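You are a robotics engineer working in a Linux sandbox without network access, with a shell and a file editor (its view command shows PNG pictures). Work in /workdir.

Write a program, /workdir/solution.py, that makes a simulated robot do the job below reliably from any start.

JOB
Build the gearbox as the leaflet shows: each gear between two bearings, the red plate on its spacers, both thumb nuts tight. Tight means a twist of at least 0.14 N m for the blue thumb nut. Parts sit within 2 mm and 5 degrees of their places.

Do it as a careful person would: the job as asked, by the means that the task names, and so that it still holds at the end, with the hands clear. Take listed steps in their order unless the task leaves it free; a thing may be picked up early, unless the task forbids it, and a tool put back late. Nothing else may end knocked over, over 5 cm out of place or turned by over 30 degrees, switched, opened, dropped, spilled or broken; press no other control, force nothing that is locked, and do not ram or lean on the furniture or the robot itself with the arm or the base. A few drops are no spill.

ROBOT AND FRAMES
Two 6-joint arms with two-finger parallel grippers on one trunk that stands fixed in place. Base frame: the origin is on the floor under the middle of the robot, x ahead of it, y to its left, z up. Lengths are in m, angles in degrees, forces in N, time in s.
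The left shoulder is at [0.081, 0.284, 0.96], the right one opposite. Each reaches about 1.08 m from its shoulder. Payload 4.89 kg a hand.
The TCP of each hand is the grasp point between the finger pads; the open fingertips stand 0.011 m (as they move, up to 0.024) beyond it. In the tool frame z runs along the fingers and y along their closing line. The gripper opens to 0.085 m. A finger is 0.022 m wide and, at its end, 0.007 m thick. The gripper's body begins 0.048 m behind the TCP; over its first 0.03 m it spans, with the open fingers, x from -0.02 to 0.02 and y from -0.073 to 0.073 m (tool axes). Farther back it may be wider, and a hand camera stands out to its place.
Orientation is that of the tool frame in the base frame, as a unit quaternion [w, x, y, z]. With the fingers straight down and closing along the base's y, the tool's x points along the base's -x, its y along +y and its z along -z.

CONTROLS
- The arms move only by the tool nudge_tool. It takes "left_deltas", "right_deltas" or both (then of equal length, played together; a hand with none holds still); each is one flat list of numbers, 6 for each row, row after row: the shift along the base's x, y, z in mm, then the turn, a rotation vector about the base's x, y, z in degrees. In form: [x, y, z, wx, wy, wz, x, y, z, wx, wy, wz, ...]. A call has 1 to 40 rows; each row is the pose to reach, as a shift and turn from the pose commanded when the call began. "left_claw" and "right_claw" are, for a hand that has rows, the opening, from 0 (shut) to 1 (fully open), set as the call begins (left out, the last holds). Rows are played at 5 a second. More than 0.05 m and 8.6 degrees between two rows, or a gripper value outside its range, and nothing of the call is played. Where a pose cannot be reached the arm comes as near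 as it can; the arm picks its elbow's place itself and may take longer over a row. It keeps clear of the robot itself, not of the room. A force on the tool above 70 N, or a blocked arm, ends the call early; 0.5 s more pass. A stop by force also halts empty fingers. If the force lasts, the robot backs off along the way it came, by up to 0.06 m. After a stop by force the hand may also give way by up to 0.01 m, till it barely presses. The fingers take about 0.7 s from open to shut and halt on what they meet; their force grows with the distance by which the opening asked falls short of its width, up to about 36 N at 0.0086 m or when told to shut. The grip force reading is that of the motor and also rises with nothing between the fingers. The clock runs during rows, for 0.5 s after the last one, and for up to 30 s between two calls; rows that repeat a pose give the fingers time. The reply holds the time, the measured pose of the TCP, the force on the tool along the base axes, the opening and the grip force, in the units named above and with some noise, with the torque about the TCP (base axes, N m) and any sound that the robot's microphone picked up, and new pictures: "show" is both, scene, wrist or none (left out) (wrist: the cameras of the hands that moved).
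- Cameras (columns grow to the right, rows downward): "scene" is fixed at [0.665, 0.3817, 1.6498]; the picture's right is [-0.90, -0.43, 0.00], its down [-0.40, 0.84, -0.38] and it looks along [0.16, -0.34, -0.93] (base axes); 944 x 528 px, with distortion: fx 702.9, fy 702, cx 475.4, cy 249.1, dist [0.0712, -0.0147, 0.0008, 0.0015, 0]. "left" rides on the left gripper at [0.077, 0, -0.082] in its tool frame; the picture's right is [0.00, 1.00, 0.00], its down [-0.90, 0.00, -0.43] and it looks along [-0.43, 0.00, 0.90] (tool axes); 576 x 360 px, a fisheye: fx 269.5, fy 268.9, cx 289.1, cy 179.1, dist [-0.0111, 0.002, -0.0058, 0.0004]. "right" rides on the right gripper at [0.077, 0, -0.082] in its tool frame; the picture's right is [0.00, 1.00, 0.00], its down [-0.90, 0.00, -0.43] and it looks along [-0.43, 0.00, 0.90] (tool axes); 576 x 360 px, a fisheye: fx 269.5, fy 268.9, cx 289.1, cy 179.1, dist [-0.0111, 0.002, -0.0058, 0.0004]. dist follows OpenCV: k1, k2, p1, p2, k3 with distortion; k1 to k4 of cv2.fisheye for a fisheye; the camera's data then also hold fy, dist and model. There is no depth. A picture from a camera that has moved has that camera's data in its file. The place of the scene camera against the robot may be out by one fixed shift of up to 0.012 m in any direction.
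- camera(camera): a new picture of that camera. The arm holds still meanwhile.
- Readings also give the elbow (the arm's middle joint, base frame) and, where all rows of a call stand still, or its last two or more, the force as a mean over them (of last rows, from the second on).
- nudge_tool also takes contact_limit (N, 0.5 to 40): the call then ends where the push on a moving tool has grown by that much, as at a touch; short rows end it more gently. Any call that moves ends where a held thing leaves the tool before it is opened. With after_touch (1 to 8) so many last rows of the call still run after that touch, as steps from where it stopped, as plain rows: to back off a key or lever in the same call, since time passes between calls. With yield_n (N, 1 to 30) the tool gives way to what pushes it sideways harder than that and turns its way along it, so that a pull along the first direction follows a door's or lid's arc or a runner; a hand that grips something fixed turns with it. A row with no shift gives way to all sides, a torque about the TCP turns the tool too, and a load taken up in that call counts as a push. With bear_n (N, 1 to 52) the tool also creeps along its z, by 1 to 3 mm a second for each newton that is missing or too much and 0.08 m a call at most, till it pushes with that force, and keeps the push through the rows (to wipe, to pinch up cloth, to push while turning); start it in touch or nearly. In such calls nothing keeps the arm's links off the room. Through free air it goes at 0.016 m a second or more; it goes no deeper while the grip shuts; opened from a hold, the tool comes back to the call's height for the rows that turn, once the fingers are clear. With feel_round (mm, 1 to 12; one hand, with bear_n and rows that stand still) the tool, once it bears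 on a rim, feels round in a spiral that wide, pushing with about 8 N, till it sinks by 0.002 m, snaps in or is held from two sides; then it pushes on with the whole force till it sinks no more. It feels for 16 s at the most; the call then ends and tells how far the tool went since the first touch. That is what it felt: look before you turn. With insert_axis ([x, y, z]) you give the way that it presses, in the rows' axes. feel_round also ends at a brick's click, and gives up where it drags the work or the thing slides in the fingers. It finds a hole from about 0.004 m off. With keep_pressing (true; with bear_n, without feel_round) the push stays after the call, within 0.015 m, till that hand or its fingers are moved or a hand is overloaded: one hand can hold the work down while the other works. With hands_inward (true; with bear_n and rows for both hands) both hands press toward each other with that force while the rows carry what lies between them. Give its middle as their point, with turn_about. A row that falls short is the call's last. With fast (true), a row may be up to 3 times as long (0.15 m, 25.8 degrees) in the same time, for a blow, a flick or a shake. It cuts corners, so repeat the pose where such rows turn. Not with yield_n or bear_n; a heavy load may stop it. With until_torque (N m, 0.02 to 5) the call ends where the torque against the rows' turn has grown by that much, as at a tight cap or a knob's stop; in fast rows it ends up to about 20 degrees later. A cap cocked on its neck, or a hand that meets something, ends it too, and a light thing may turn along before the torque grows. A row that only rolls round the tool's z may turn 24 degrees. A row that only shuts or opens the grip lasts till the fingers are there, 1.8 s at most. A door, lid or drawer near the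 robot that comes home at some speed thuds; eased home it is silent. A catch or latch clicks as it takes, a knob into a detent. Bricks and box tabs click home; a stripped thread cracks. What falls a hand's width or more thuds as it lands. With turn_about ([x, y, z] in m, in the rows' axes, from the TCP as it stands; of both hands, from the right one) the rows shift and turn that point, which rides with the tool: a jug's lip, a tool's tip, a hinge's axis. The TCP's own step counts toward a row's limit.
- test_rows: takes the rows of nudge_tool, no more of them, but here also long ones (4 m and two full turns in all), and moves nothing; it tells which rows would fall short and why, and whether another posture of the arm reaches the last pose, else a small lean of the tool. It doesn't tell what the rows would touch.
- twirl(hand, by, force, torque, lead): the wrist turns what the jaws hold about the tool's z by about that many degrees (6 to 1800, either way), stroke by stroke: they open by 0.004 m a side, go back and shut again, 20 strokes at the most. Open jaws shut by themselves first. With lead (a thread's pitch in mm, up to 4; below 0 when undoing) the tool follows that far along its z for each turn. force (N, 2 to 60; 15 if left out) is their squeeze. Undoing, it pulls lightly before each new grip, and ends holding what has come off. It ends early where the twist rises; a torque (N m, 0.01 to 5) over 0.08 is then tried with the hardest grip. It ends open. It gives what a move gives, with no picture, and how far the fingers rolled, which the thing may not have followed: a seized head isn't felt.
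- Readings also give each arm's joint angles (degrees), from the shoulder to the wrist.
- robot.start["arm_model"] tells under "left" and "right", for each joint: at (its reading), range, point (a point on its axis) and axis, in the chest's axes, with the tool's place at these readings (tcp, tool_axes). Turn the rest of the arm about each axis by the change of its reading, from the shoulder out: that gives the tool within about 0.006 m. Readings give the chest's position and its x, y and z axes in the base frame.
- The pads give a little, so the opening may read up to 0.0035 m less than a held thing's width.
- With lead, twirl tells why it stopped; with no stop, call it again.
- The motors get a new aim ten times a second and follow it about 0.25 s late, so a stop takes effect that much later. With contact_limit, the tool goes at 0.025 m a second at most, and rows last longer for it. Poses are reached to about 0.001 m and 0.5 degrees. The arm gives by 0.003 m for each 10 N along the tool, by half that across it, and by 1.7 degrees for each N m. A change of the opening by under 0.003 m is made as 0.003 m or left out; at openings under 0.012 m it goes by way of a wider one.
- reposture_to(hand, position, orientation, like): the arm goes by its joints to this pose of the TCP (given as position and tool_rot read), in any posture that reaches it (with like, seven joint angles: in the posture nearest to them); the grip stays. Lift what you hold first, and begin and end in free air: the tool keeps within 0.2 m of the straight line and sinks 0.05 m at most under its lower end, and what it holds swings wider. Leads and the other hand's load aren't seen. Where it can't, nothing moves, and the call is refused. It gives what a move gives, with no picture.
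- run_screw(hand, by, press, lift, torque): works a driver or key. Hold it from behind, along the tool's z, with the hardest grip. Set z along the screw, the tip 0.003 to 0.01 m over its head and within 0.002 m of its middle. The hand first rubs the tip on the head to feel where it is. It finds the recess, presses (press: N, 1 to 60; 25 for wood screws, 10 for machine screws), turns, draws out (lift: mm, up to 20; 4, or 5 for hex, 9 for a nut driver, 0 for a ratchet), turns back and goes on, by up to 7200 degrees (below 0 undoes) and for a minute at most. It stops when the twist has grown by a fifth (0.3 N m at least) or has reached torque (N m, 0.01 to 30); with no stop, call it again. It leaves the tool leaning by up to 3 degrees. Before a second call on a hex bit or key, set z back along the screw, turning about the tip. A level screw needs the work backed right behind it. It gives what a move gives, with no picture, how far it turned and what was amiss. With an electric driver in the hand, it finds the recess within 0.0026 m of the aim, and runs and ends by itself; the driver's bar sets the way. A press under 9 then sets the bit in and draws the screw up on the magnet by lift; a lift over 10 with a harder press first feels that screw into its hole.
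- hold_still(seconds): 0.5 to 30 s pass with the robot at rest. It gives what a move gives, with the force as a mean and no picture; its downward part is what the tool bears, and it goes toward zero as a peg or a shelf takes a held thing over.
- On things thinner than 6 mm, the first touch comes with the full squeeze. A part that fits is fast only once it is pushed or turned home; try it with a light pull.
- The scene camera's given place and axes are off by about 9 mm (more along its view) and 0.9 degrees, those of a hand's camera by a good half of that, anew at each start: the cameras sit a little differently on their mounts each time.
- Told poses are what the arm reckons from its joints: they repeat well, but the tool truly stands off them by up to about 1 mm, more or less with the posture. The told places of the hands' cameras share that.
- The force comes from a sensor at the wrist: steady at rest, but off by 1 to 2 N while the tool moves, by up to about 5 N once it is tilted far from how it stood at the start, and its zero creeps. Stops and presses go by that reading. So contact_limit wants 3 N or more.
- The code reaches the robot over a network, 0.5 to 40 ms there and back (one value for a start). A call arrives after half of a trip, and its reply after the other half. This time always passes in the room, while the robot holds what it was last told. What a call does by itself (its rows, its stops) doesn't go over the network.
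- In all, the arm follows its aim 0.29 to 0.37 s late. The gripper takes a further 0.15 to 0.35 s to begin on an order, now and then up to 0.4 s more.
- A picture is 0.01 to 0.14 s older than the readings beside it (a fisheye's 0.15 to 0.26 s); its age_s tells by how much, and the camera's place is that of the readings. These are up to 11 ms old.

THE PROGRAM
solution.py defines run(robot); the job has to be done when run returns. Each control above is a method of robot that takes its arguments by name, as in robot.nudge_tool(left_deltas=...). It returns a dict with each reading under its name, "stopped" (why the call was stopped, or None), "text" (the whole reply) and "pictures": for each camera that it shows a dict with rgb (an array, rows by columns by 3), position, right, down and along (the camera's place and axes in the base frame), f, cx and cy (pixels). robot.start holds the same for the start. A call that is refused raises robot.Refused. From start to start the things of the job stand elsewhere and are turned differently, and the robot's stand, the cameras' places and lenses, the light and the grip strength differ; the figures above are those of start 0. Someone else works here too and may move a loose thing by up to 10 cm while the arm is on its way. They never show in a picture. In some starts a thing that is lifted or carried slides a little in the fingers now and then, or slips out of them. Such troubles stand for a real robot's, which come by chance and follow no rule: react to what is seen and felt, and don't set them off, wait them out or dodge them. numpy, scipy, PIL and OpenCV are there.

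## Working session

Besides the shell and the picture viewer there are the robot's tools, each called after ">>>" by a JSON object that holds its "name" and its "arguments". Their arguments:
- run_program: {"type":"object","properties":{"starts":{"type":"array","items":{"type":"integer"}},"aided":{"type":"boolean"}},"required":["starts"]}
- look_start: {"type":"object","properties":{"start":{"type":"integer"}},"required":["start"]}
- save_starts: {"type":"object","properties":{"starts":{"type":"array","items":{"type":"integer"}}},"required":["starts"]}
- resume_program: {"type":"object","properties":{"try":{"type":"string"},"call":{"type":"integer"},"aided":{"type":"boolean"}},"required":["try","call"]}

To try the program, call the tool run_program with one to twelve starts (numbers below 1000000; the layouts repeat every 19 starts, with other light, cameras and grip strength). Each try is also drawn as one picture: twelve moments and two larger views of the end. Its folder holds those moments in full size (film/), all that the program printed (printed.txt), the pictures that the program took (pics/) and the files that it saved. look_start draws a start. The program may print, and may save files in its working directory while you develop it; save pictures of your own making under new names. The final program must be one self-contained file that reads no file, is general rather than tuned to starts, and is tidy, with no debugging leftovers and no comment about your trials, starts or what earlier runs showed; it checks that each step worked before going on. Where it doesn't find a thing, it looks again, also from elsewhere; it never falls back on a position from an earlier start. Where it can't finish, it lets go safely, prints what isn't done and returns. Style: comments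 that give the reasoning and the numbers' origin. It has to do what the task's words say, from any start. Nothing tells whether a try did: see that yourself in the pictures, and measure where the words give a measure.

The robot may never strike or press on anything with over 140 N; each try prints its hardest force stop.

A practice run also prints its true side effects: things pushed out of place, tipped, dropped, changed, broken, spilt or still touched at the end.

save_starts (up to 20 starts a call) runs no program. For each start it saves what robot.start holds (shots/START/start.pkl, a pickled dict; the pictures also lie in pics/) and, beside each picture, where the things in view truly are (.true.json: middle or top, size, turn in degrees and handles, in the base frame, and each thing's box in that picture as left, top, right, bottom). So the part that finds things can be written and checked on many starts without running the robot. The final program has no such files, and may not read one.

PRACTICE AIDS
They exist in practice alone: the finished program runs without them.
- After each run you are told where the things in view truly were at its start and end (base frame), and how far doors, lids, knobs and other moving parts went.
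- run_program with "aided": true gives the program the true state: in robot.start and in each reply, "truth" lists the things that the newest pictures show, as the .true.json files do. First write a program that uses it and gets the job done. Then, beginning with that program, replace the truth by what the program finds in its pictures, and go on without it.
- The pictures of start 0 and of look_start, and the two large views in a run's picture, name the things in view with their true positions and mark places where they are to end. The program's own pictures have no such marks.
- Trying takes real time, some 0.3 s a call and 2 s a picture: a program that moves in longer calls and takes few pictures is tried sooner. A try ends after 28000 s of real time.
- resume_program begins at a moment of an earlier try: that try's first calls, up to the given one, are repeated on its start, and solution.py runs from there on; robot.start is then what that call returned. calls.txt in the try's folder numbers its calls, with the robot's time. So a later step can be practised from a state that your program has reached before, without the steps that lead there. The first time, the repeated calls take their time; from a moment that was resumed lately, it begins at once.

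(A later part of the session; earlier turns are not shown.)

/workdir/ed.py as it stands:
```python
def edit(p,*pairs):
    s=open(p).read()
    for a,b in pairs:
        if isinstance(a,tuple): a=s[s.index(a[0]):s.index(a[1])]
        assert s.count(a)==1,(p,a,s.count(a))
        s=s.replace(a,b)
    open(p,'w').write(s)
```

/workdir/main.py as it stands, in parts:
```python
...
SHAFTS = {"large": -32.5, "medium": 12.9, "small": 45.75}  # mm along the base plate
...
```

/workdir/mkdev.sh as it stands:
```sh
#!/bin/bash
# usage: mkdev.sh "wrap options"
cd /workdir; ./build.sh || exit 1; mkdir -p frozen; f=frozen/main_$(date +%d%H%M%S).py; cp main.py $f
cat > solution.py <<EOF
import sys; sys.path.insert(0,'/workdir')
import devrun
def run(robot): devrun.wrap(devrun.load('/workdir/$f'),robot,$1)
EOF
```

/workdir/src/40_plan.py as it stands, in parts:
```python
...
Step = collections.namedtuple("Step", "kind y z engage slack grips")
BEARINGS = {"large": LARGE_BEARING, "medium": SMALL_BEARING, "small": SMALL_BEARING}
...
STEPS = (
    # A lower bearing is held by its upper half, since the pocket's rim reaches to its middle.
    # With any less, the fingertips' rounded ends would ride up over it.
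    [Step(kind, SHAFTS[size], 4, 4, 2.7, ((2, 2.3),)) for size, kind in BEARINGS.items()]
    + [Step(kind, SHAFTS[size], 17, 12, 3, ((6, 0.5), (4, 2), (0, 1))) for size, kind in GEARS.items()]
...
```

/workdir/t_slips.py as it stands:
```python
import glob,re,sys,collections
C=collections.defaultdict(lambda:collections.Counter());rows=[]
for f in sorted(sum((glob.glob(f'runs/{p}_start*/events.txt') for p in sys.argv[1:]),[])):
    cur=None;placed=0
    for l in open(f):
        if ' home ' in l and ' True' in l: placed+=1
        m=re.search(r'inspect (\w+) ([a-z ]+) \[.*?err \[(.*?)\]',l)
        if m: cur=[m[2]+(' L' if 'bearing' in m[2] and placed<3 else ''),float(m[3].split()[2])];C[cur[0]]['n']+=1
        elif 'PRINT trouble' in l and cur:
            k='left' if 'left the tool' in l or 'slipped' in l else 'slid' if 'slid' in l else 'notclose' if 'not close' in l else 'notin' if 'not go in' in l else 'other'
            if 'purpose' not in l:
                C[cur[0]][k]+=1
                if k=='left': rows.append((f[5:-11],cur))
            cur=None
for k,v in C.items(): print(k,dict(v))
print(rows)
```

```bash
cd /workdir && python3 - <<'EOF'
from ed import edit
edit('src/40_plan.py',("""    # A lower bearing is held by its upper half, since the pocket's rim reaches to its middle.
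    # With any less, the fingertips' rounded ends would ride up over it.
    [Step(kind, SHAFTS[size], 4, 4, 2.7, ((2, 2.3),)) for size, kind in BEARINGS.items()]""",
"""    # The pocket's rim reaches almost to a lower bearing's middle.  The fingertips go 1 mm past that,
    # or their rounded ends might ride up over it; they land on the rim, and it drops the rest.
    [Step(kind, SHAFTS[size], 4, 4, 2.7, ((3.3, 2.3),)) for size, kind in BEARINGS.items()]"""))
EOF
./mkdev.sh "until=3" && cat logs.py | head -60
```

```text
import pickle,glob,json,numpy as np,cv2
import main as M
from main import *
from data import sheet,draw,kind_of
KINDS={k.name:k for k in(SMALL_BEARING,LARGE_BEARING,SMALL_GEAR,MEDIUM_GEAR,LARGE_GEAR,SPACER,NUT,PLATE,BASE,BOARD)}
def records(d):
    f=open(glob.glob(f'/workdir/runs/{d}')[0]+'/log.pkl','rb')
    while True:
        try: yield pickle.load(f)
        except Exception: return
class FA: pass
def view(r):
    a=FA();a.place,a.frame,a.opening=r['place'],r['frame'],r['opening'];a.camera_at,a.camera_axes=r['mount']
    p=dict(r['picture']);p['rgb']=cv2.imdecode(p['rgb'],1);v=View(p,a);v.r=r;return v
def thing(t): return Thing(KINDS[t[0]],t[1],t[2])
def job_at(r):
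    j=Job.__new__(Job);j.base=thing(r['base']);j.board=thing(r['board']);j.placed=[STEPS[i] for i in r['placed']];j.doubts=[];j.leaflet=None;j.loose=[thing(t) for t in r['loose']];return j
def first_survey(d):
    out=[]
    for r in records(d):
        if r['tag']=='survey': out.append(r)
        elif out: break
    return out[:12]
def truth_of(rs):
    T={}
    for r in rs:
        for t in r['truth'] or []: T[(t['name'],tuple(t['centre']))]=t
    return list(T.values())
def start_truth(d):
    k=int(d.split('start')[1])%19;T={}
    for f in glob.glob(f'/workdir/shots/{k}/pics/*.true.json'):
        for t in json.load(open(f))['things']: T[(t['name'],tuple(t['centre']))]=t
    return list(T.values())
```

>>> {"name": "run_program", "arguments": {"starts": [2,4,6,10,13,19,22,28], "aided": true}}

```text
start 2: the program ran to its end; ended at 243 s after 80 calls; force stops 0; side effects: none; picture: runs/030_start2/film.png
truly, at the start (base frame, m): small sealed bearing middle [0.82, 0.259, 0.752], turned 2.0 degrees; small sealed bearing middle [0.84, 0.21, 0.752], turned -90.0 degrees; small gear middle [0.925, 0.275, 0.767], turned -90.0 degrees; small sealed bearing middle [0.781, 0.27, 0.752], turned 22.0 degrees; small sealed bearing middle [0.765, 0.21, 0.752], turned -90.0 degrees; medium gear middle [0.931, 0.192, 0.764], turned 156.0 degrees; large sealed bearing middle [0.832, -0.122, 0.752], turned -157.0 degrees; large sealed bearing middle [0.84, -0.175, 0.752], turned -90.0 degrees; large gear middle [0.925, -0.12, 0.767], turned -90.0 degrees; gearbox top plate middle [0.755, 0.05, 0.76], turned -90.0 degrees; spacer sleeve middle [1.002, -0.014, 0.754], turned -11.0 degrees; spacer sleeve middle [0.883, -0.182, 0.762], turned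 43.0 degrees; blue thumb nut middle [0.958, 0.09, 0.755], turned -90.0 degrees; blue thumb nut middle [0.958, 0.01, 0.755], turned -90.0 degrees
truly, at the end (base frame, m): small sealed bearing middle [0.875, 0.096, 0.76], turned -88.0 degrees; small sealed bearing middle [0.84, 0.21, 0.752], turned -90.0 degrees; small gear middle [0.925, 0.275, 0.767], turned -90.0 degrees; small sealed bearing middle [0.875, 0.063, 0.76], turned -71.0 degrees; small sealed bearing middle [0.765, 0.21, 0.752], turned -90.0 degrees; medium gear middle [0.931, 0.192, 0.764], turned 156.0 degrees; large sealed bearing middle [0.875, 0.017, 0.76], turned 133.0 degrees; large sealed bearing middle [0.84, -0.175, 0.752], turned -90.0 degrees; large gear middle [0.925, -0.12, 0.767], turned -90.0 degrees; gearbox top plate middle [0.755, 0.05, 0.76], turned -90.0 degrees; spacer sleeve middle [1.002, -0.014, 0.754], turned -11.0 degrees; spacer sleeve middle [0.883, -0.182, 0.762], turned 43.0 degrees; blue thumb nut middle [0.958, 0.09, 0.755], turned -90.0 degrees; blue thumb nut middle [0.958, 0.01, 0.755], turned -90.0 degrees; gearbox base plate middle [0.875, 0.05, 0.777], turned -90.0 degrees; gearbox kit board middle [0.84, 0.05, 0.751], turned -90.0 degrees
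real 386 s, sim 243 s

start 4: the program ran to its end; ended at 213 s after 70 calls; force stops 0; side effects: none; picture: runs/030_start4/film.png
truly, at the start (base frame, m): small sealed bearing middle [0.79, 0.225, 0.752], turned -90.0 degrees; small sealed bearing middle [0.784, 0.153, 0.752], turned -128.0 degrees; small gear middle [0.89, 0.207, 0.761], turned -39.0 degrees; small sealed bearing middle [0.715, 0.225, 0.752], turned -90.0 degrees; small sealed bearing middle [0.715, 0.16, 0.752], turned -90.0 degrees; medium gear middle [0.875, 0.155, 0.767], turned -90.0 degrees; large sealed bearing middle [0.79, -0.155, 0.752], turned -90.0 degrees; large sealed bearing middle [0.791, -0.212, 0.752], turned -168.0 degrees; large gear middle [0.875, -0.17, 0.767], turned -90.0 degrees; gearbox top plate middle [0.705, 0.0, 0.76], turned -90.0 degrees; spacer sleeve middle [0.688, -0.295, 0.746], turned 178.0 degrees; spacer sleeve middle [0.722, -0.118, 0.762], turned 117.0 degrees; blue thumb nut middle [0.908, 0.04, 0.755], turned -90.0 degrees; blue thumb nut middle [0.908, -0.04, 0.755], turned -90.0 degrees; gearbox kit board middle [0.79, 0.0, 0.751], turned -90.0 degrees; gearbox base plate middle [0.825, 0.0, 0.777], turned -90.0 degrees
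truly, at the end (base frame, m): small sealed bearing middle [0.79, 0.225, 0.752], turned -90.0 degrees; small sealed bearing middle [0.825, 0.046, 0.76], turned 153.0 degrees; small gear middle [0.89, 0.207, 0.761], turned -39.0 degrees; small sealed bearing middle [0.715, 0.225, 0.752], turned -90.0 degrees; small sealed bearing middle [0.825, 0.013, 0.76], turned -30.0 degrees; medium gear middle [0.875, 0.155, 0.767], turned -90.0 degrees; large sealed bearing middle [0.825, -0.033, 0.76], turned -13.0 degrees; large sealed bearing middle [0.791, -0.212, 0.752], turned -168.0 degrees; large gear middle [0.875, -0.17, 0.767], turned -90.0 degrees; gearbox top plate middle [0.705, 0.0, 0.76], turned -90.0 degrees; spacer sleeve middle [0.688, -0.295, 0.746], turned 178.0 degrees; spacer sleeve middle [0.722, -0.118, 0.762], turned 117.0 degrees; blue thumb nut middle [0.908, 0.04, 0.755], turned -90.0 degrees; blue thumb nut middle [0.908, -0.04, 0.755], turned -90.0 degrees; gearbox base plate middle [0.825, 0.0, 0.777], turned -90.0 degrees; gearbox kit board middle [0.79, 0.0, 0.751], turned -90.0 degrees
real 327 s, sim 213 s

start 6: the program ran to its end; ended at 277 s after 95 calls; force stops 0; side effects: none; picture: runs/030_start6/film.png
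truly, at the start (base frame, m): small sealed bearing middle [0.79, 0.125, 0.752], turned -90.0 degrees; small sealed bearing middle [0.79, 0.06, 0.752], turned -90.0 degrees; small gear middle [0.875, 0.125, 0.767], turned -90.0 degrees; small sealed bearing middle [0.704, 0.12, 0.752], turned -91.0 degrees; small sealed bearing middle [0.715, 0.06, 0.752], turned -90.0 degrees; medium gear middle [0.875, 0.055, 0.767], turned -90.0 degrees; large sealed bearing middle [0.799, -0.269, 0.752], turned -22.0 degrees; large sealed bearing middle [0.79, -0.325, 0.752], turned -90.0 degrees; large gear middle [0.875, -0.27, 0.767], turned -90.0 degrees; gearbox top plate middle [0.705, -0.1, 0.76], turned -90.0 degrees; spacer sleeve middle [0.777, -0.216, 0.762], turned 44.0 degrees; spacer sleeve middle [0.932, -0.302, 0.762], turned 120.0 degrees; blue thumb nut middle [0.908, -0.043, 0.755], turned -120.0 degrees; blue thumb nut middle [0.908, -0.14, 0.755], turned -90.0 degrees; gearbox kit board middle [0.79, -0.1, 0.751], turned -90.0 degrees; gearbox base plate middle [0.825, -0.1, 0.777], turned -90.0 degrees
truly, at the end (base frame, m): small sealed bearing middle [0.79, 0.125, 0.752], turned -90.0 degrees; small sealed bearing middle [0.825, -0.054, 0.76], turned -16.0 degrees; small gear middle [0.875, 0.125, 0.767], turned -90.0 degrees; small sealed bearing middle [0.773, 0.0, 0.752], turned -89.0 degrees; small sealed bearing middle [0.825, -0.087, 0.76], turned -30.0 degrees; medium gear middle [0.875, 0.055, 0.767], turned -90.0 degrees; large sealed bearing middle [0.825, -0.133, 0.76], turned 70.0 degrees; large sealed bearing middle [0.79, -0.325, 0.752], turned -90.0 degrees; large gear middle [0.875, -0.27, 0.767], turned -90.0 degrees; gearbox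 top plate middle [0.705, -0.1, 0.76], turned -90.0 degrees; spacer sleeve middle [0.777, -0.216, 0.762], turned 44.0 degrees; spacer sleeve middle [0.932, -0.302, 0.762], turned 120.0 degrees; blue thumb nut middle [0.908, -0.043, 0.755], turned -120.0 degrees; blue thumb nut middle [0.908, -0.14, 0.755], turned -90.0 degrees; gearbox base plate middle [0.825, -0.1, 0.777], turned -90.0 degrees; gearbox kit board middle [0.79, -0.1, 0.751], turned -90.0 degrees
[51] trouble: the right arm was stopped: stopped in row 11 (right hand): the held thing left the tool; the commanded pose is now the measured one
real 418 s, sim 277 s

start 10: the program ran to its end; ended at 218 s after 73 calls; force stops 0; side effects: none; picture: runs/030_start10/film.png
truly, at the start (base frame, m): small sealed bearing middle [0.79, 0.225, 0.752], turned -90.0 degrees; small sealed bearing middle [0.796, 0.147, 0.752], turned -118.0 degrees; small gear middle [0.875, 0.225, 0.767], turned -90.0 degrees; small sealed bearing middle [0.713, 0.207, 0.752], turned -23.0 degrees; small sealed bearing middle [0.715, 0.16, 0.752], turned -90.0 degrees; medium gear middle [0.877, 0.172, 0.764], turned -77.0 degrees; large sealed bearing middle [0.79, -0.155, 0.752], turned -90.0 degrees; large sealed bearing middle [0.79, -0.225, 0.752], turned -90.0 degrees; large gear middle [0.875, -0.17, 0.767], turned -90.0 degrees; gearbox top plate middle [0.705, 0.0, 0.76], turned -90.0 degrees; spacer sleeve middle [0.905, 0.118, 0.762], turned -32.0 degrees; spacer sleeve middle [0.65, -0.054, 0.762], turned 34.0 degrees; blue thumb nut middle [0.894, 0.026, 0.755], turned -72.0 degrees; blue thumb nut middle [0.911, -0.025, 0.755], turned 139.0 degrees
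truly, at the end (base frame, m): small sealed bearing middle [0.79, 0.225, 0.752], turned -90.0 degrees; small sealed bearing middle [0.831, 0.046, 0.76], turned 166.0 degrees; small gear middle [0.875, 0.225, 0.767], turned -90.0 degrees; small sealed bearing middle [0.713, 0.207, 0.752], turned -23.0 degrees; small sealed bearing middle [0.83, 0.013, 0.76], turned -34.0 degrees; medium gear middle [0.877, 0.172, 0.764], turned -78.0 degrees; large sealed bearing middle [0.828, -0.033, 0.76], turned -15.0 degrees; large sealed bearing middle [0.79, -0.225, 0.752], turned -90.0 degrees; large gear middle [0.875, -0.17, 0.767], turned -90.0 degrees; gearbox top plate middle [0.705, 0.0, 0.76], turned -90.0 degrees; spacer sleeve middle [0.905, 0.118, 0.762], turned -32.0 degrees; spacer sleeve middle [0.65, -0.054, 0.762], turned 34.0 degrees; blue thumb nut middle [0.894, 0.026, 0.755], turned -72.0 degrees; blue thumb nut middle [0.911, -0.025, 0.755], turned 139.0 degrees; gearbox base plate middle [0.829, 0.0, 0.777], turned -92.0 degrees; gearbox kit board middle [0.79, 0.0, 0.751], turned -90.0 degrees
[66] trouble: the left hand did not get there: stopped in row 13 (left hand): the held thing left the tool; the commanded pose is now the measured one
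real 338 s, sim 218 s

start 13: the program ran to its end; ended at 363 s after 123 calls; force stops 0; side effects: none; picture: runs/030_start13/film.png
truly, at the start (base frame, m): small sealed bearing middle [0.79, 0.325, 0.752], turned -90.0 degrees; small sealed bearing middle [0.79, 0.26, 0.752], turned -90.0 degrees; small gear middle [0.894, 0.341, 0.764], turned 124.0 degrees; small sealed bearing middle [0.715, 0.325, 0.752], turned -90.0 degrees; small sealed bearing middle [0.715, 0.26, 0.752], turned -90.0 degrees; medium gear middle [0.882, 0.272, 0.764], turned 56.0 degrees; large sealed bearing middle [0.804, -0.074, 0.752], turned -4.0 degrees; large sealed bearing middle [0.79, -0.125, 0.752], turned -90.0 degrees; large gear middle [0.875, -0.07, 0.767], turned -90.0 degrees; gearbox top plate middle [0.705, 0.1, 0.76], turned -90.0 degrees; spacer sleeve middle [0.747, -0.093, 0.762], turned -69.0 degrees; spacer sleeve middle [0.904, -0.019, 0.762], turned -24.0 degrees; blue thumb nut middle [0.893, 0.157, 0.755], turned -173.0 degrees; blue thumb nut middle [0.908, 0.06, 0.755], turned -90.0 degrees; gearbox kit board middle [0.79, 0.1, 0.751], turned -90.0 degrees; gearbox base plate middle [0.825, 0.1, 0.777], turned -90.0 degrees
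truly, at the end (base frame, m): small sealed bearing middle [0.79, 0.325, 0.752], turned -90.0 degrees; small sealed bearing middle [0.825, 0.113, 0.76], turned 180.0 degrees; small gear middle [0.894, 0.341, 0.764], turned 124.0 degrees; small sealed bearing middle [0.715, 0.325, 0.752], turned -90.0 degrees; small sealed bearing middle [0.825, 0.146, 0.76], turned 159.0 degrees; medium gear middle [0.882, 0.272, 0.764], turned 56.0 degrees; large sealed bearing middle [0.825, 0.067, 0.76], turned -75.0 degrees; large sealed bearing middle [0.79, -0.125, 0.752], turned -90.0 degrees; large gear middle [0.875, -0.07, 0.767], turned -90.0 degrees; gearbox top plate middle [0.705, 0.1, 0.76], turned -90.0 degrees; spacer sleeve middle [0.747, -0.093, 0.762], turned -69.0 degrees; spacer sleeve middle [0.904, -0.019, 0.762], turned -24.0 degrees; blue thumb nut middle [0.893, 0.157, 0.755], turned -173.0 degrees; blue thumb nut middle [0.908, 0.06, 0.755], turned -90.0 degrees; gearbox base plate middle [0.825, 0.1, 0.777], turned -90.0 degrees; gearbox kit board middle [0.79, 0.1, 0.751], turned -90.0 degrees
[40] trouble: the left arm was stopped: stopped in row 5 (left hand): the held thing left the tool; the commanded pose is now the measured one
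[91] trouble: the left arm was stopped: stopped in row 7 (left hand): the held thing left the tool; the commanded pose is now the measured one
real 524 s, sim 363 s

start 19: the program ran to its end; ended at 298 s after 102 calls; force stops 0; side effects: none; picture: runs/030_start19/film.png
truly, at the start (base frame, m): small sealed bearing middle [0.84, 0.275, 0.752], turned -90.0 degrees; small sealed bearing middle [0.84, 0.21, 0.752], turned -90.0 degrees; small gear middle [0.912, 0.285, 0.764], turned 131.0 degrees; small sealed bearing middle [0.765, 0.275, 0.752], turned -90.0 degrees; small sealed bearing middle [0.772, 0.213, 0.752], turned -100.0 degrees; medium gear middle [0.925, 0.205, 0.767], turned -90.0 degrees; large sealed bearing middle [0.857, -0.085, 0.752], turned 77.0 degrees; large sealed bearing middle [0.84, -0.175, 0.752], turned -90.0 degrees; large gear middle [0.925, -0.12, 0.767], turned -90.0 degrees; gearbox top plate middle [0.755, 0.05, 0.76], turned -90.0 degrees; spacer sleeve middle [0.75, -0.077, 0.762], turned 57.0 degrees; spacer sleeve middle [0.68, -0.15, 0.754], turned 163.0 degrees; blue thumb nut middle [0.958, 0.09, 0.755], turned -90.0 degrees; blue thumb nut middle [0.958, 0.01, 0.755], turned -90.0 degrees
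truly, at the end (base frame, m): small sealed bearing middle [0.875, 0.063, 0.76], turned -167.0 degrees; small sealed bearing middle [0.84, 0.21, 0.752], turned -90.0 degrees; small gear middle [0.912, 0.285, 0.764], turned 131.0 degrees; small sealed bearing middle [0.875, 0.096, 0.76], turned -135.0 degrees; small sealed bearing middle [0.772, 0.213, 0.752], turned -100.0 degrees; medium gear middle [0.925, 0.205, 0.767], turned -90.0 degrees; large sealed bearing middle [0.857, -0.085, 0.752], turned 77.0 degrees; large sealed bearing middle [0.875, 0.017, 0.76], turned -138.0 degrees; large gear middle [0.925, -0.12, 0.767], turned -90.0 degrees; gearbox top plate middle [0.755, 0.05, 0.76], turned -90.0 degrees; spacer sleeve middle [0.75, -0.077, 0.762], turned 57.0 degrees; spacer sleeve middle [0.68, -0.15, 0.754], turned 163.0 degrees; blue thumb nut middle [0.958, 0.09, 0.755], turned -90.0 degrees; blue thumb nut middle [0.958, 0.01, 0.755], turned -90.0 degrees; gearbox base plate middle [0.875, 0.05, 0.777], turned -90.0 degrees; gearbox kit board middle [0.84, 0.05, 0.751], turned -90.0 degrees
[74] trouble: the fingers did not close on the small bearing
real 440 s, sim 298 s

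start 22: the program ran to its end; ended at 210 s after 70 calls; force stops 0; side effects: none; picture: runs/030_start22/film.png
truly, at the start (base frame, m): small sealed bearing middle [0.79, 0.225, 0.752], turned -90.0 degrees; small sealed bearing middle [0.783, 0.141, 0.752], turned 100.0 degrees; small gear middle [0.875, 0.225, 0.767], turned -90.0 degrees; small sealed bearing middle [0.715, 0.225, 0.752], turned -90.0 degrees; small sealed bearing middle [0.715, 0.16, 0.752], turned -90.0 degrees; medium gear middle [0.894, 0.135, 0.764], turned -26.0 degrees; large sealed bearing middle [0.79, -0.155, 0.752], turned -90.0 degrees; large sealed bearing middle [0.79, -0.225, 0.752], turned -90.0 degrees; large gear middle [0.867, -0.192, 0.764], turned 148.0 degrees; gearbox top plate middle [0.705, 0.0, 0.76], turned -90.0 degrees; spacer sleeve middle [0.669, -0.208, 0.762], turned 42.0 degrees; spacer sleeve middle [0.742, -0.142, 0.762], turned -144.0 degrees; blue thumb nut middle [0.908, 0.04, 0.755], turned -90.0 degrees; blue thumb nut middle [0.908, -0.04, 0.755], turned -90.0 degrees; gearbox kit board middle [0.79, 0.0, 0.751], turned -90.0 degrees; gearbox base plate middle [0.825, 0.0, 0.777], turned -90.0 degrees
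truly, at the end (base frame, m): small sealed bearing middle [0.79, 0.225, 0.752], turned -90.0 degrees; small sealed bearing middle [0.825, 0.046, 0.76], turned 17.0 degrees; small gear middle [0.875, 0.225, 0.767], turned -90.0 degrees; small sealed bearing middle [0.715, 0.225, 0.752], turned -90.0 degrees; small sealed bearing middle [0.825, 0.013, 0.76], turned -30.0 degrees; medium gear middle [0.894, 0.135, 0.764], turned -26.0 degrees; large sealed bearing middle [0.825, -0.033, 0.76], turned -12.0 degrees; large sealed bearing middle [0.79, -0.225, 0.752], turned -90.0 degrees; large gear middle [0.867, -0.192, 0.764], turned 148.0 degrees; gearbox top plate middle [0.705, 0.0, 0.76], turned -90.0 degrees; spacer sleeve middle [0.669, -0.208, 0.762], turned 42.0 degrees; spacer sleeve middle [0.742, -0.142, 0.762], turned -144.0 degrees; blue thumb nut middle [0.908, 0.04, 0.755], turned -90.0 degrees; blue thumb nut middle [0.908, -0.04, 0.755], turned -90.0 degrees; gearbox base plate middle [0.825, 0.0, 0.777], turned -90.0 degrees; gearbox kit board middle [0.79, 0.0, 0.751], turned -90.0 degrees
real 328 s, sim 210 s

start 28: the program ran to its end; ended at 212 s after 70 calls; force stops 0; side effects: none; picture: runs/030_start28/film.png
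truly, at the start (base frame, m): small sealed bearing middle [0.79, 0.175, 0.752], turned -90.0 degrees; small sealed bearing middle [0.78, 0.1, 0.752], turned 5.0 degrees; small gear middle [0.861, 0.173, 0.764], turned 71.0 degrees; small sealed bearing middle [0.715, 0.175, 0.752], turned -90.0 degrees; small sealed bearing middle [0.724, 0.094, 0.752], turned 56.0 degrees; medium gear middle [0.875, 0.105, 0.767], turned -90.0 degrees; large sealed bearing middle [0.79, -0.205, 0.752], turned -90.0 degrees; large sealed bearing middle [0.79, -0.275, 0.752], turned -90.0 degrees; large gear middle [0.857, -0.208, 0.764], turned -36.0 degrees; gearbox top plate middle [0.705, -0.05, 0.76], turned -90.0 degrees; spacer sleeve middle [0.893, -0.046, 0.762], turned 129.0 degrees; spacer sleeve middle [0.629, -0.204, 0.754], turned -125.0 degrees; blue thumb nut middle [0.908, -0.01, 0.755], turned -90.0 degrees; blue thumb nut middle [0.908, -0.09, 0.755], turned -90.0 degrees; gearbox kit board middle [0.79, -0.05, 0.751], turned -90.0 degrees; gearbox base plate middle [0.825, -0.05, 0.777], turned -90.0 degrees
truly, at the end (base frame, m): small sealed bearing middle [0.79, 0.175, 0.752], turned -90.0 degrees; small sealed bearing middle [0.825, -0.004, 0.76], turned 66.0 degrees; small gear middle [0.861, 0.173, 0.764], turned 71.0 degrees; small sealed bearing middle [0.715, 0.175, 0.752], turned -90.0 degrees; small sealed bearing middle [0.825, -0.037, 0.76], turned 116.0 degrees; medium gear middle [0.875, 0.105, 0.767], turned -90.0 degrees; large sealed bearing middle [0.79, -0.205, 0.752], turned -90.0 degrees; large sealed bearing middle [0.825, -0.083, 0.76], turned 10.0 degrees; large gear middle [0.857, -0.208, 0.764], turned -36.0 degrees; gearbox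 top plate middle [0.705, -0.05, 0.76], turned -90.0 degrees; spacer sleeve middle [0.893, -0.046, 0.762], turned 129.0 degrees; spacer sleeve middle [0.629, -0.204, 0.754], turned -125.0 degrees; blue thumb nut middle [0.908, -0.01, 0.755], turned -90.0 degrees; blue thumb nut middle [0.908, -0.09, 0.755], turned -90.0 degrees; gearbox base plate middle [0.825, -0.05, 0.777], turned -90.0 degrees; gearbox kit board middle [0.79, -0.05, 0.751], turned -90.0 degrees
real 317 s, sim 212 s
```

```bash
cd /workdir && sed -n '5,40p' runs/030_start10/events.txt | cut -c1-200; for s in 2 4 6 13 19 22 28; do echo "== $s"; grep -E "feel|base|pick" runs/030_start$s/events.txt | tail -n +3| cut -c1-100; done
```

```text
33 87 survey rp [705   0 764] 0; sg [875 225 769] 0; lb [ 790 -226  752] 0; lb [ 790 -155  751] 0; tn [912 -25 756] 0; tn [895  26 756] 0; sb [715 160 752] 0; sb [713 207 753] 0; sb [796 147 752] 0; s
35 124 inspect right large bearing [ 790.3 -155.3  752.2] tilt 0.0 moved [-0.2 -0.1  0.9] err [ 0.3 -0.3  0.2] tilt 0
39 132 pick right grip 30 lean 0 cost 0.9 True gap 0.0277
40 136  held [ 0.1 -0.   0.1] 0.1 q 1.00/0.99 err [ 0.  -0.4  0.1] tilt 1
40 136  base [0.31 0.06] [825.65  -0.19] yaw -0.29 
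42 143  feel 1.7 lat [-0.3 -0. ] [0.2, -0.2, 0.8] 
45 147  base [-0.37 -0.16] [825.27  -0.35] yaw -0.21 
45 147 home large bearing -32.5 4 True err [0.2 0.2 0.2] tilt 0
47 154 inspect right small bearing [715.4 159.9 752.2] tilt 0.0 moved [ 0.1 -0.1  0.1] err [ 0.4 -0.1  0.2] tilt 0
51 162 pick right grip 30 lean 0 cost 0.9 True gap 0.0221
52 166  held [-0.2  0.  -0.2] 0.2 q 0.96/0.92 err [ 0.  -0.   0.2] tilt 0
52 166  base [-0.32  0.68] [824.96   0.33] yaw -0.05 
54 172  feel 1.8 lat [ 0.4 -0.1] [0.8, 0.1, 0.9] 
57 177  base [ 0.32 -0.75] [825.28  -0.42] yaw -0.18 
57 177 home small bearing 12.9 4 True err [ 0.3 -1.5  0.2] tilt 0
60 188 inspect left small bearing [796.3 146.6 752.2] tilt 0.0 moved [-0.1 -0.3  0. ] err [ 0.3 -0.4  0.2] tilt 0
64 197 pick left grip 30 lean 0 cost 0.9 True gap 0.0215
65 200  held [ 0.9 -0.   0.7] 0.9 q 0.90/0.45 err [ 0.1 -0.8  1.6] tilt 1
65 200  base [ 0.22 -0.37] [825.49  -0.79] yaw -0.05 
66 204   call left ['stopped in row 13 (left hand): the held thing left the tool; the commanded pose is now the measured one'] [0.8257 0.0446 0.7908] 
66 204 PRINT trouble: the left hand did not get there: stopped in row 13 (left hand): the held thing left the tool; the commanded pose is now the measured one
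71 212  base [3.74 0.72] [829.24  -0.07] yaw -2.27 
73 218 home small bearing 45.75 4 True err [ 0.1 -0.4  0.2] tilt 0
== 2
38 129 pick right grip 43 lean 0 cost 0.0 False gap 0.0272
41 148  feel 0.4 lat [0.3 0.1] [0.3, 0.3, 0.9] 
50 170 pick left grip 42 lean 0 cost 2.4 True gap 0.0272
51 173  base [ 0.19 -0.06] [875.3   50.29] yaw -0.43 
53 179  feel 1.7 lat [ 0.1 -0.5] [0.0, -0.6, 1.7] 
56 184  base [0.59 0.36] [875.89  50.65] yaw -0.48 
62 199 pick left grip 43 lean 0 cost 1.0 True gap 0.0216
63 204  base [-0.66 -0.23] [875.23  50.43] yaw -0.72 
65 210  feel 1.6 lat [-0.1  0. ] [0.7, -0.2, 1.7] 
68 213  base [-0.25 -0.17] [874.98  50.26] yaw -0.49 
74 228 pick left grip 43 lean 0 cost 1.0 True gap 0.0221
75 232  base [-0.23  0.17] [874.75  50.42] yaw -0.53 
77 239  feel 1.5 lat [0.3 0.2] [0.7, -0.3, 1.3] 
80 243  base [ 0.14 -0.12] [874.88  50.3 ] yaw -0.60 
== 4
39 134 pick right grip 23 lean 0 cost 0.9 True gap 0.0276
40 138  base [ 0.07 -0.29] [824.04   0.65] yaw -0.03 
42 144  feel 1.6 lat [ 0.4 -0.4] [-0.2, 0.0, 1.2] 
45 149  base [0.08 0.22] [824.12   0.88] yaw -0.01 
51 164 pick right grip 23 lean 0 cost 0.9 True gap 0.022
52 167  base [-0.27 -0.18] [823.85   0.7 ] yaw -0.02 
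54 174  feel 1.3 lat [-0.4  0.2] [0.2, 0.5, 1.6] 
57 178  base [0.26 0.15] [824.11   0.85] yaw -0.04 
64 198 pick left grip 23 lean 0 cost 0.9 True gap 0.022
65 202  base [0.   0.46] [824.11   1.31] yaw 0.29 
67 209  feel 1.8 lat [ 0.2 -0.3] [0.4, 0.3, 1.0] 
70 213  base [-0.09 -0.58] [824.03   0.73] yaw 0.34 
== 6
38 123 pick right grip 41 lean 0 cost 1.0 True gap 0.0276
39 128  base [-0.23 -0.04] [ 824.73 -100.18] yaw 0.11 
41 134  feel 1.7 lat [ 0.2 -0.2] [-0.3, -0.5, 0.9] 
44 138  base [-0.05  0.1 ] [ 824.68 -100.08] yaw 0.24 
50 154 pick right grip 41 lean 0 cost 1.0 True gap 0.022
55 163  base [0.21 0.27] [824.89 -99.81] yaw 0.26 
77 234 pick right grip 41 lean 0 cost 1.0 True gap 0.022
78 238  base [ 0.25 -0.34] [ 825.14 -100.15] yaw 0.34 
80 244  feel 1.5 lat [-0.2 -0.2] [-0.1, 0.0, 0.9] 
83 248  base [-0.23  0.05] [ 824.92 -100.1 ] yaw 0.20 
89 263 pick right grip 40 lean 0 cost 1.0 True gap 0.0217
90 267  base [ 0.3 -0.1] [ 825.22 -100.2 ] yaw 0.26 
92 273  feel 1.6 lat [0.3 0.1] [-0.1, 0.2, 1.0] 
95 277  base [-0.03  0.12] [ 825.18 -100.08] yaw 0.26 
== 13
39 129 pick left grip 34 lean 0 cost 1.0 True gap 0.0272
44 137  base [-0.27  0.35] [825.29 100.27] yaw 0.15 
66 209 pick left grip 35 lean 0 cost 1.0 True gap 0.0269
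67 213  base [ 0.35 -0.46] [825.64  99.81] yaw 0.06 
69 219  feel 1.8 lat [-0.1 -0.4] [0.2, 0.1, 1.6] 
72 224  base [-0.4   0.04] [825.24  99.85] yaw 0.37 
78 239 pick left grip 35 lean 0 cost 1.0 True gap 0.0221
79 243  base [0.25 0.56] [825.49 100.42] yaw 0.32 
81 249  feel 1.9 lat [ 0.3 -0.2] [-0.5, 0.2, 1.7] 
84 254  base [-0.06 -0.42] [825.42  99.99] yaw 0.28 
90 268 pick left grip 34 lean 0 cost 1.0 True gap 0.0221
95 276  base [0.05 0.42] [825.48 100.42] yaw 0.12 
117 348 pick left grip 35 lean 0 cost 1.0 True gap 0.0218
118 352  base [0.26 0.  ] [825.74 100.42] yaw 0.21 
120 358  feel 1.6 lat [ 0.  -0.4] [-0.6, -0.5, 2.4] 
123 363  base [-0.04 -0.47] [825.7   99.94] yaw 0.34 
== 19
38 120 pick right grip 34 lean 0 cost 0.0 False gap 0.0277
42 140  feel -0.4 lat [0.2 0.2] [-0.3, 0.1, 0.9] NO TOUCH
51 161 pick left grip 35 lean 0 cost 1.7 True gap 0.0277
52 164  base [-0.06  0.09] [875.52  49.98] yaw -0.12 
54 170  feel 1.9 lat [ 0.4 -0.3] [0.2, 0.5, 0.9] 
57 175  base [0.21 0.1 ] [875.73  50.07] yaw -0.34 
63 189 pick left grip 35 lean 0 cost 1.0 True gap 0.0221
64 193  base [-0.05 -0.15] [875.68  49.92] yaw -0.09 
66 200  feel 2.0 lat [0.2 0.1] [0.2, 0.6, 0.5] 
69 204  base [-0.28  0.  ] [875.4   49.93] yaw -0.32 
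96 283 pick left grip 34 lean 0 cost 1.0 True gap 0.0216
97 287  base [-0.77  0.26] [874.63  50.19] yaw -0.77 
99 293  feel 1.8 lat [ 0.2 -0. ] [1.0, 1.4, 2.2] 
102 298  base [ 0.47 -0.29] [875.1  49.9] yaw -0.24 
== 22
39 132 pick right grip 30 lean 0 cost 0.9 True gap 0.0275
40 136  base [-0.13 -0.08] [824.69   0.67] yaw 0.31 
42 142  feel 1.5 lat [0.2 0.1] [0.1, 0.2, 1.1] 
45 147  base [0.19 0.17] [824.88   0.83] yaw 0.35 
51 161 pick right grip 30 lean 0 cost 1.0 True gap 0.022
52 165  base [-0.17 -0.24] [824.7   0.6] yaw 0.39 
54 171  feel 1.3 lat [ 0.2 -0.1] [0.4, 0.2, 1.2] 
57 175  base [ 0.28 -0.12] [824.99   0.48] yaw 0.32 
64 195 pick left grip 31 lean 0 cost 1.0 True gap 0.0216
65 199  base [-0.11 -0.1 ] [824.88   0.38] yaw 0.17 
67 205  feel 1.4 lat [0.4 0.2] [-0.3, -0.2, 1.1] 
70 210  base [-0.01  0.2 ] [824.87   0.58] yaw 0.14 
== 28
40 134 pick right grip 31 lean 0 cost 1.0 True gap 0.028
41 138  base [-0.13 -0.12] [824.95 -49.96] yaw -0.55 
43 144  feel 1.6 lat [-0.   0.1] [-0.2, -0.2, 1.6] 
46 149  base [-0.14  0.34] [824.81 -49.63] yaw -0.47 
52 166 pick right grip 31 lean 0 cost 1.0 True gap 0.0221
53 170  base [-0.38 -0.1 ] [824.43 -49.73] yaw 0.02 
55 176  feel 1.5 lat [ 0.1 -0.2] [-0.2, 0.2, 1.6] 
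58 181  base [ 0.28 -0.1 ] [824.71 -49.83] yaw -0.53 
64 198 pick right grip 31 lean 0 cost 1.0 True gap 0.0221
65 202  base [-0.57  0.27] [824.14 -49.57] yaw -0.60 
67 208  feel 1.6 lat [ 0.2 -0.2] [0.1, 0.1, 1.6] 
70 212  base [ 0.23 -0.18] [824.36 -49.75] yaw -0.60 
```

```bash
cd /workdir && cat > solution.py <<'EOF'
import numpy as np
def show(tag,r):
    print(tag,r['stopped'],r['left_position'],r['left_finger_gap'],r['left_grip_force'],r['left_ft_force'])
    for t in r.get('truth') or []:
        if 'base plate' in t['name'] or 'small sealed' in t['name'] and t['centre'][0]>.81: print('   ',t['name'],t['centre'],t['yaw'],t['tilt'])
def run(robot):
    show('start',robot.start)
    show('cam',robot.camera(camera='left')|{k:v for k,v in robot.start.items() if k.startswith('left_')})
    show('shut',robot.nudge_tool(left_deltas=[0]*12,left_claw=0,show='wrist'))
    show('open',robot.nudge_tool(left_deltas=[0]*12,left_claw=0.1,show='wrist'))
    show('up',robot.nudge_tool(left_deltas=[0,0,40,0,0,0]*3,show='wrist'))
EOF
```

```text
(no output)
```

>>> {"name": "resume_program", "arguments": {"try": "030_start10", "call": 66, "aided": true}}

```text
start 10: the program ran to its end; ended at 207 s after 4 calls; force stops 0; side effects: none; picture: runs/031_start10/film.png
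truly, at the start (base frame, m): small sealed bearing middle [0.79, 0.225, 0.752], turned -90.0 degrees; small sealed bearing middle [0.796, 0.147, 0.752], turned -118.0 degrees; small gear middle [0.875, 0.225, 0.767], turned -90.0 degrees; small sealed bearing middle [0.713, 0.207, 0.752], turned -23.0 degrees; small sealed bearing middle [0.715, 0.16, 0.752], turned -90.0 degrees; medium gear middle [0.877, 0.172, 0.764], turned -77.0 degrees; large sealed bearing middle [0.79, -0.155, 0.752], turned -90.0 degrees; large sealed bearing middle [0.79, -0.225, 0.752], turned -90.0 degrees; large gear middle [0.875, -0.17, 0.767], turned -90.0 degrees; gearbox top plate middle [0.705, 0.0, 0.76], turned -90.0 degrees; spacer sleeve middle [0.905, 0.118, 0.762], turned -32.0 degrees; spacer sleeve middle [0.65, -0.054, 0.762], turned 34.0 degrees; blue thumb nut middle [0.894, 0.026, 0.755], turned -72.0 degrees; blue thumb nut middle [0.911, -0.025, 0.755], turned 139.0 degrees
truly, at the end (base frame, m): small sealed bearing middle [0.79, 0.225, 0.752], turned -90.0 degrees; small sealed bearing middle [0.831, 0.046, 0.76], turned 166.0 degrees; small gear middle [0.875, 0.225, 0.767], turned -90.0 degrees; small sealed bearing middle [0.713, 0.207, 0.752], turned -23.0 degrees; small sealed bearing middle [0.83, 0.013, 0.76], turned -34.0 degrees; medium gear middle [0.877, 0.172, 0.764], turned -78.0 degrees; large sealed bearing middle [0.828, -0.033, 0.76], turned -15.0 degrees; large sealed bearing middle [0.79, -0.225, 0.752], turned -90.0 degrees; large gear middle [0.875, -0.17, 0.767], turned -90.0 degrees; gearbox top plate middle [0.705, 0.0, 0.76], turned -90.0 degrees; spacer sleeve middle [0.905, 0.118, 0.762], turned -32.0 degrees; spacer sleeve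 middle [0.65, -0.054, 0.762], turned 34.0 degrees; blue thumb nut middle [0.894, 0.026, 0.755], turned -72.0 degrees; blue thumb nut middle [0.911, -0.025, 0.755], turned 139.0 degrees; gearbox base plate middle [0.829, 0.0, 0.777], turned -92.0 degrees; gearbox kit board middle [0.79, 0.0, 0.751], turned -90.0 degrees
start stopped in row 13 (left hand): the held thing left the tool; the commanded pose is now the measured one [0.8254, 0.0452, 0.7903] 0.0 24.2 [-0.2, -0.4, -0.1]
    small sealed bearing [0.831, 0.046, 0.76] 166.0 0
    small sealed bearing [0.83, 0.013, 0.76] -34.0 0
    gearbox base plate [0.829, 0.0, 0.777] -92.0 0
cam None [0.8254, 0.0452, 0.7903] 0.0 24.2 [-0.2, -0.4, -0.1]
    small sealed bearing [0.831, 0.046, 0.76] 166.0 0
    small sealed bearing [0.83, 0.013, 0.76] -34.0 0
    gearbox base plate [0.829, 0.0, 0.777] -92.0 0
shut None [0.8255, 0.0452, 0.7904] 0.0 24.4 [-0.2, -0.4, -0.1]
    small sealed bearing [0.831, 0.046, 0.76] 166.0 0
    small sealed bearing [0.83, 0.013, 0.76] -34.0 0
    gearbox base plate [0.829, 0.0, 0.777] -92.0 0
open None [0.8255, 0.0452, 0.7904] 0.0079 0.0 [-0.4, -0.3, -0.1]
    small sealed bearing [0.831, 0.046, 0.76] 166.0 0
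    small sealed bearing [0.83, 0.013, 0.76] -34.0 0
    gearbox base plate [0.829, 0.0, 0.777] -92.0 0
up None [0.8254, 0.0455, 0.8301] 0.0079 0.2 [0.0, -0.1, -0.4]
    small sealed bearing [0.831, 0.046, 0.76] 166.0 0
    small sealed bearing [0.83, 0.013, 0.76] -34.0 0
    gearbox base plate [0.829, 0.0, 0.777] -92.0 0
```

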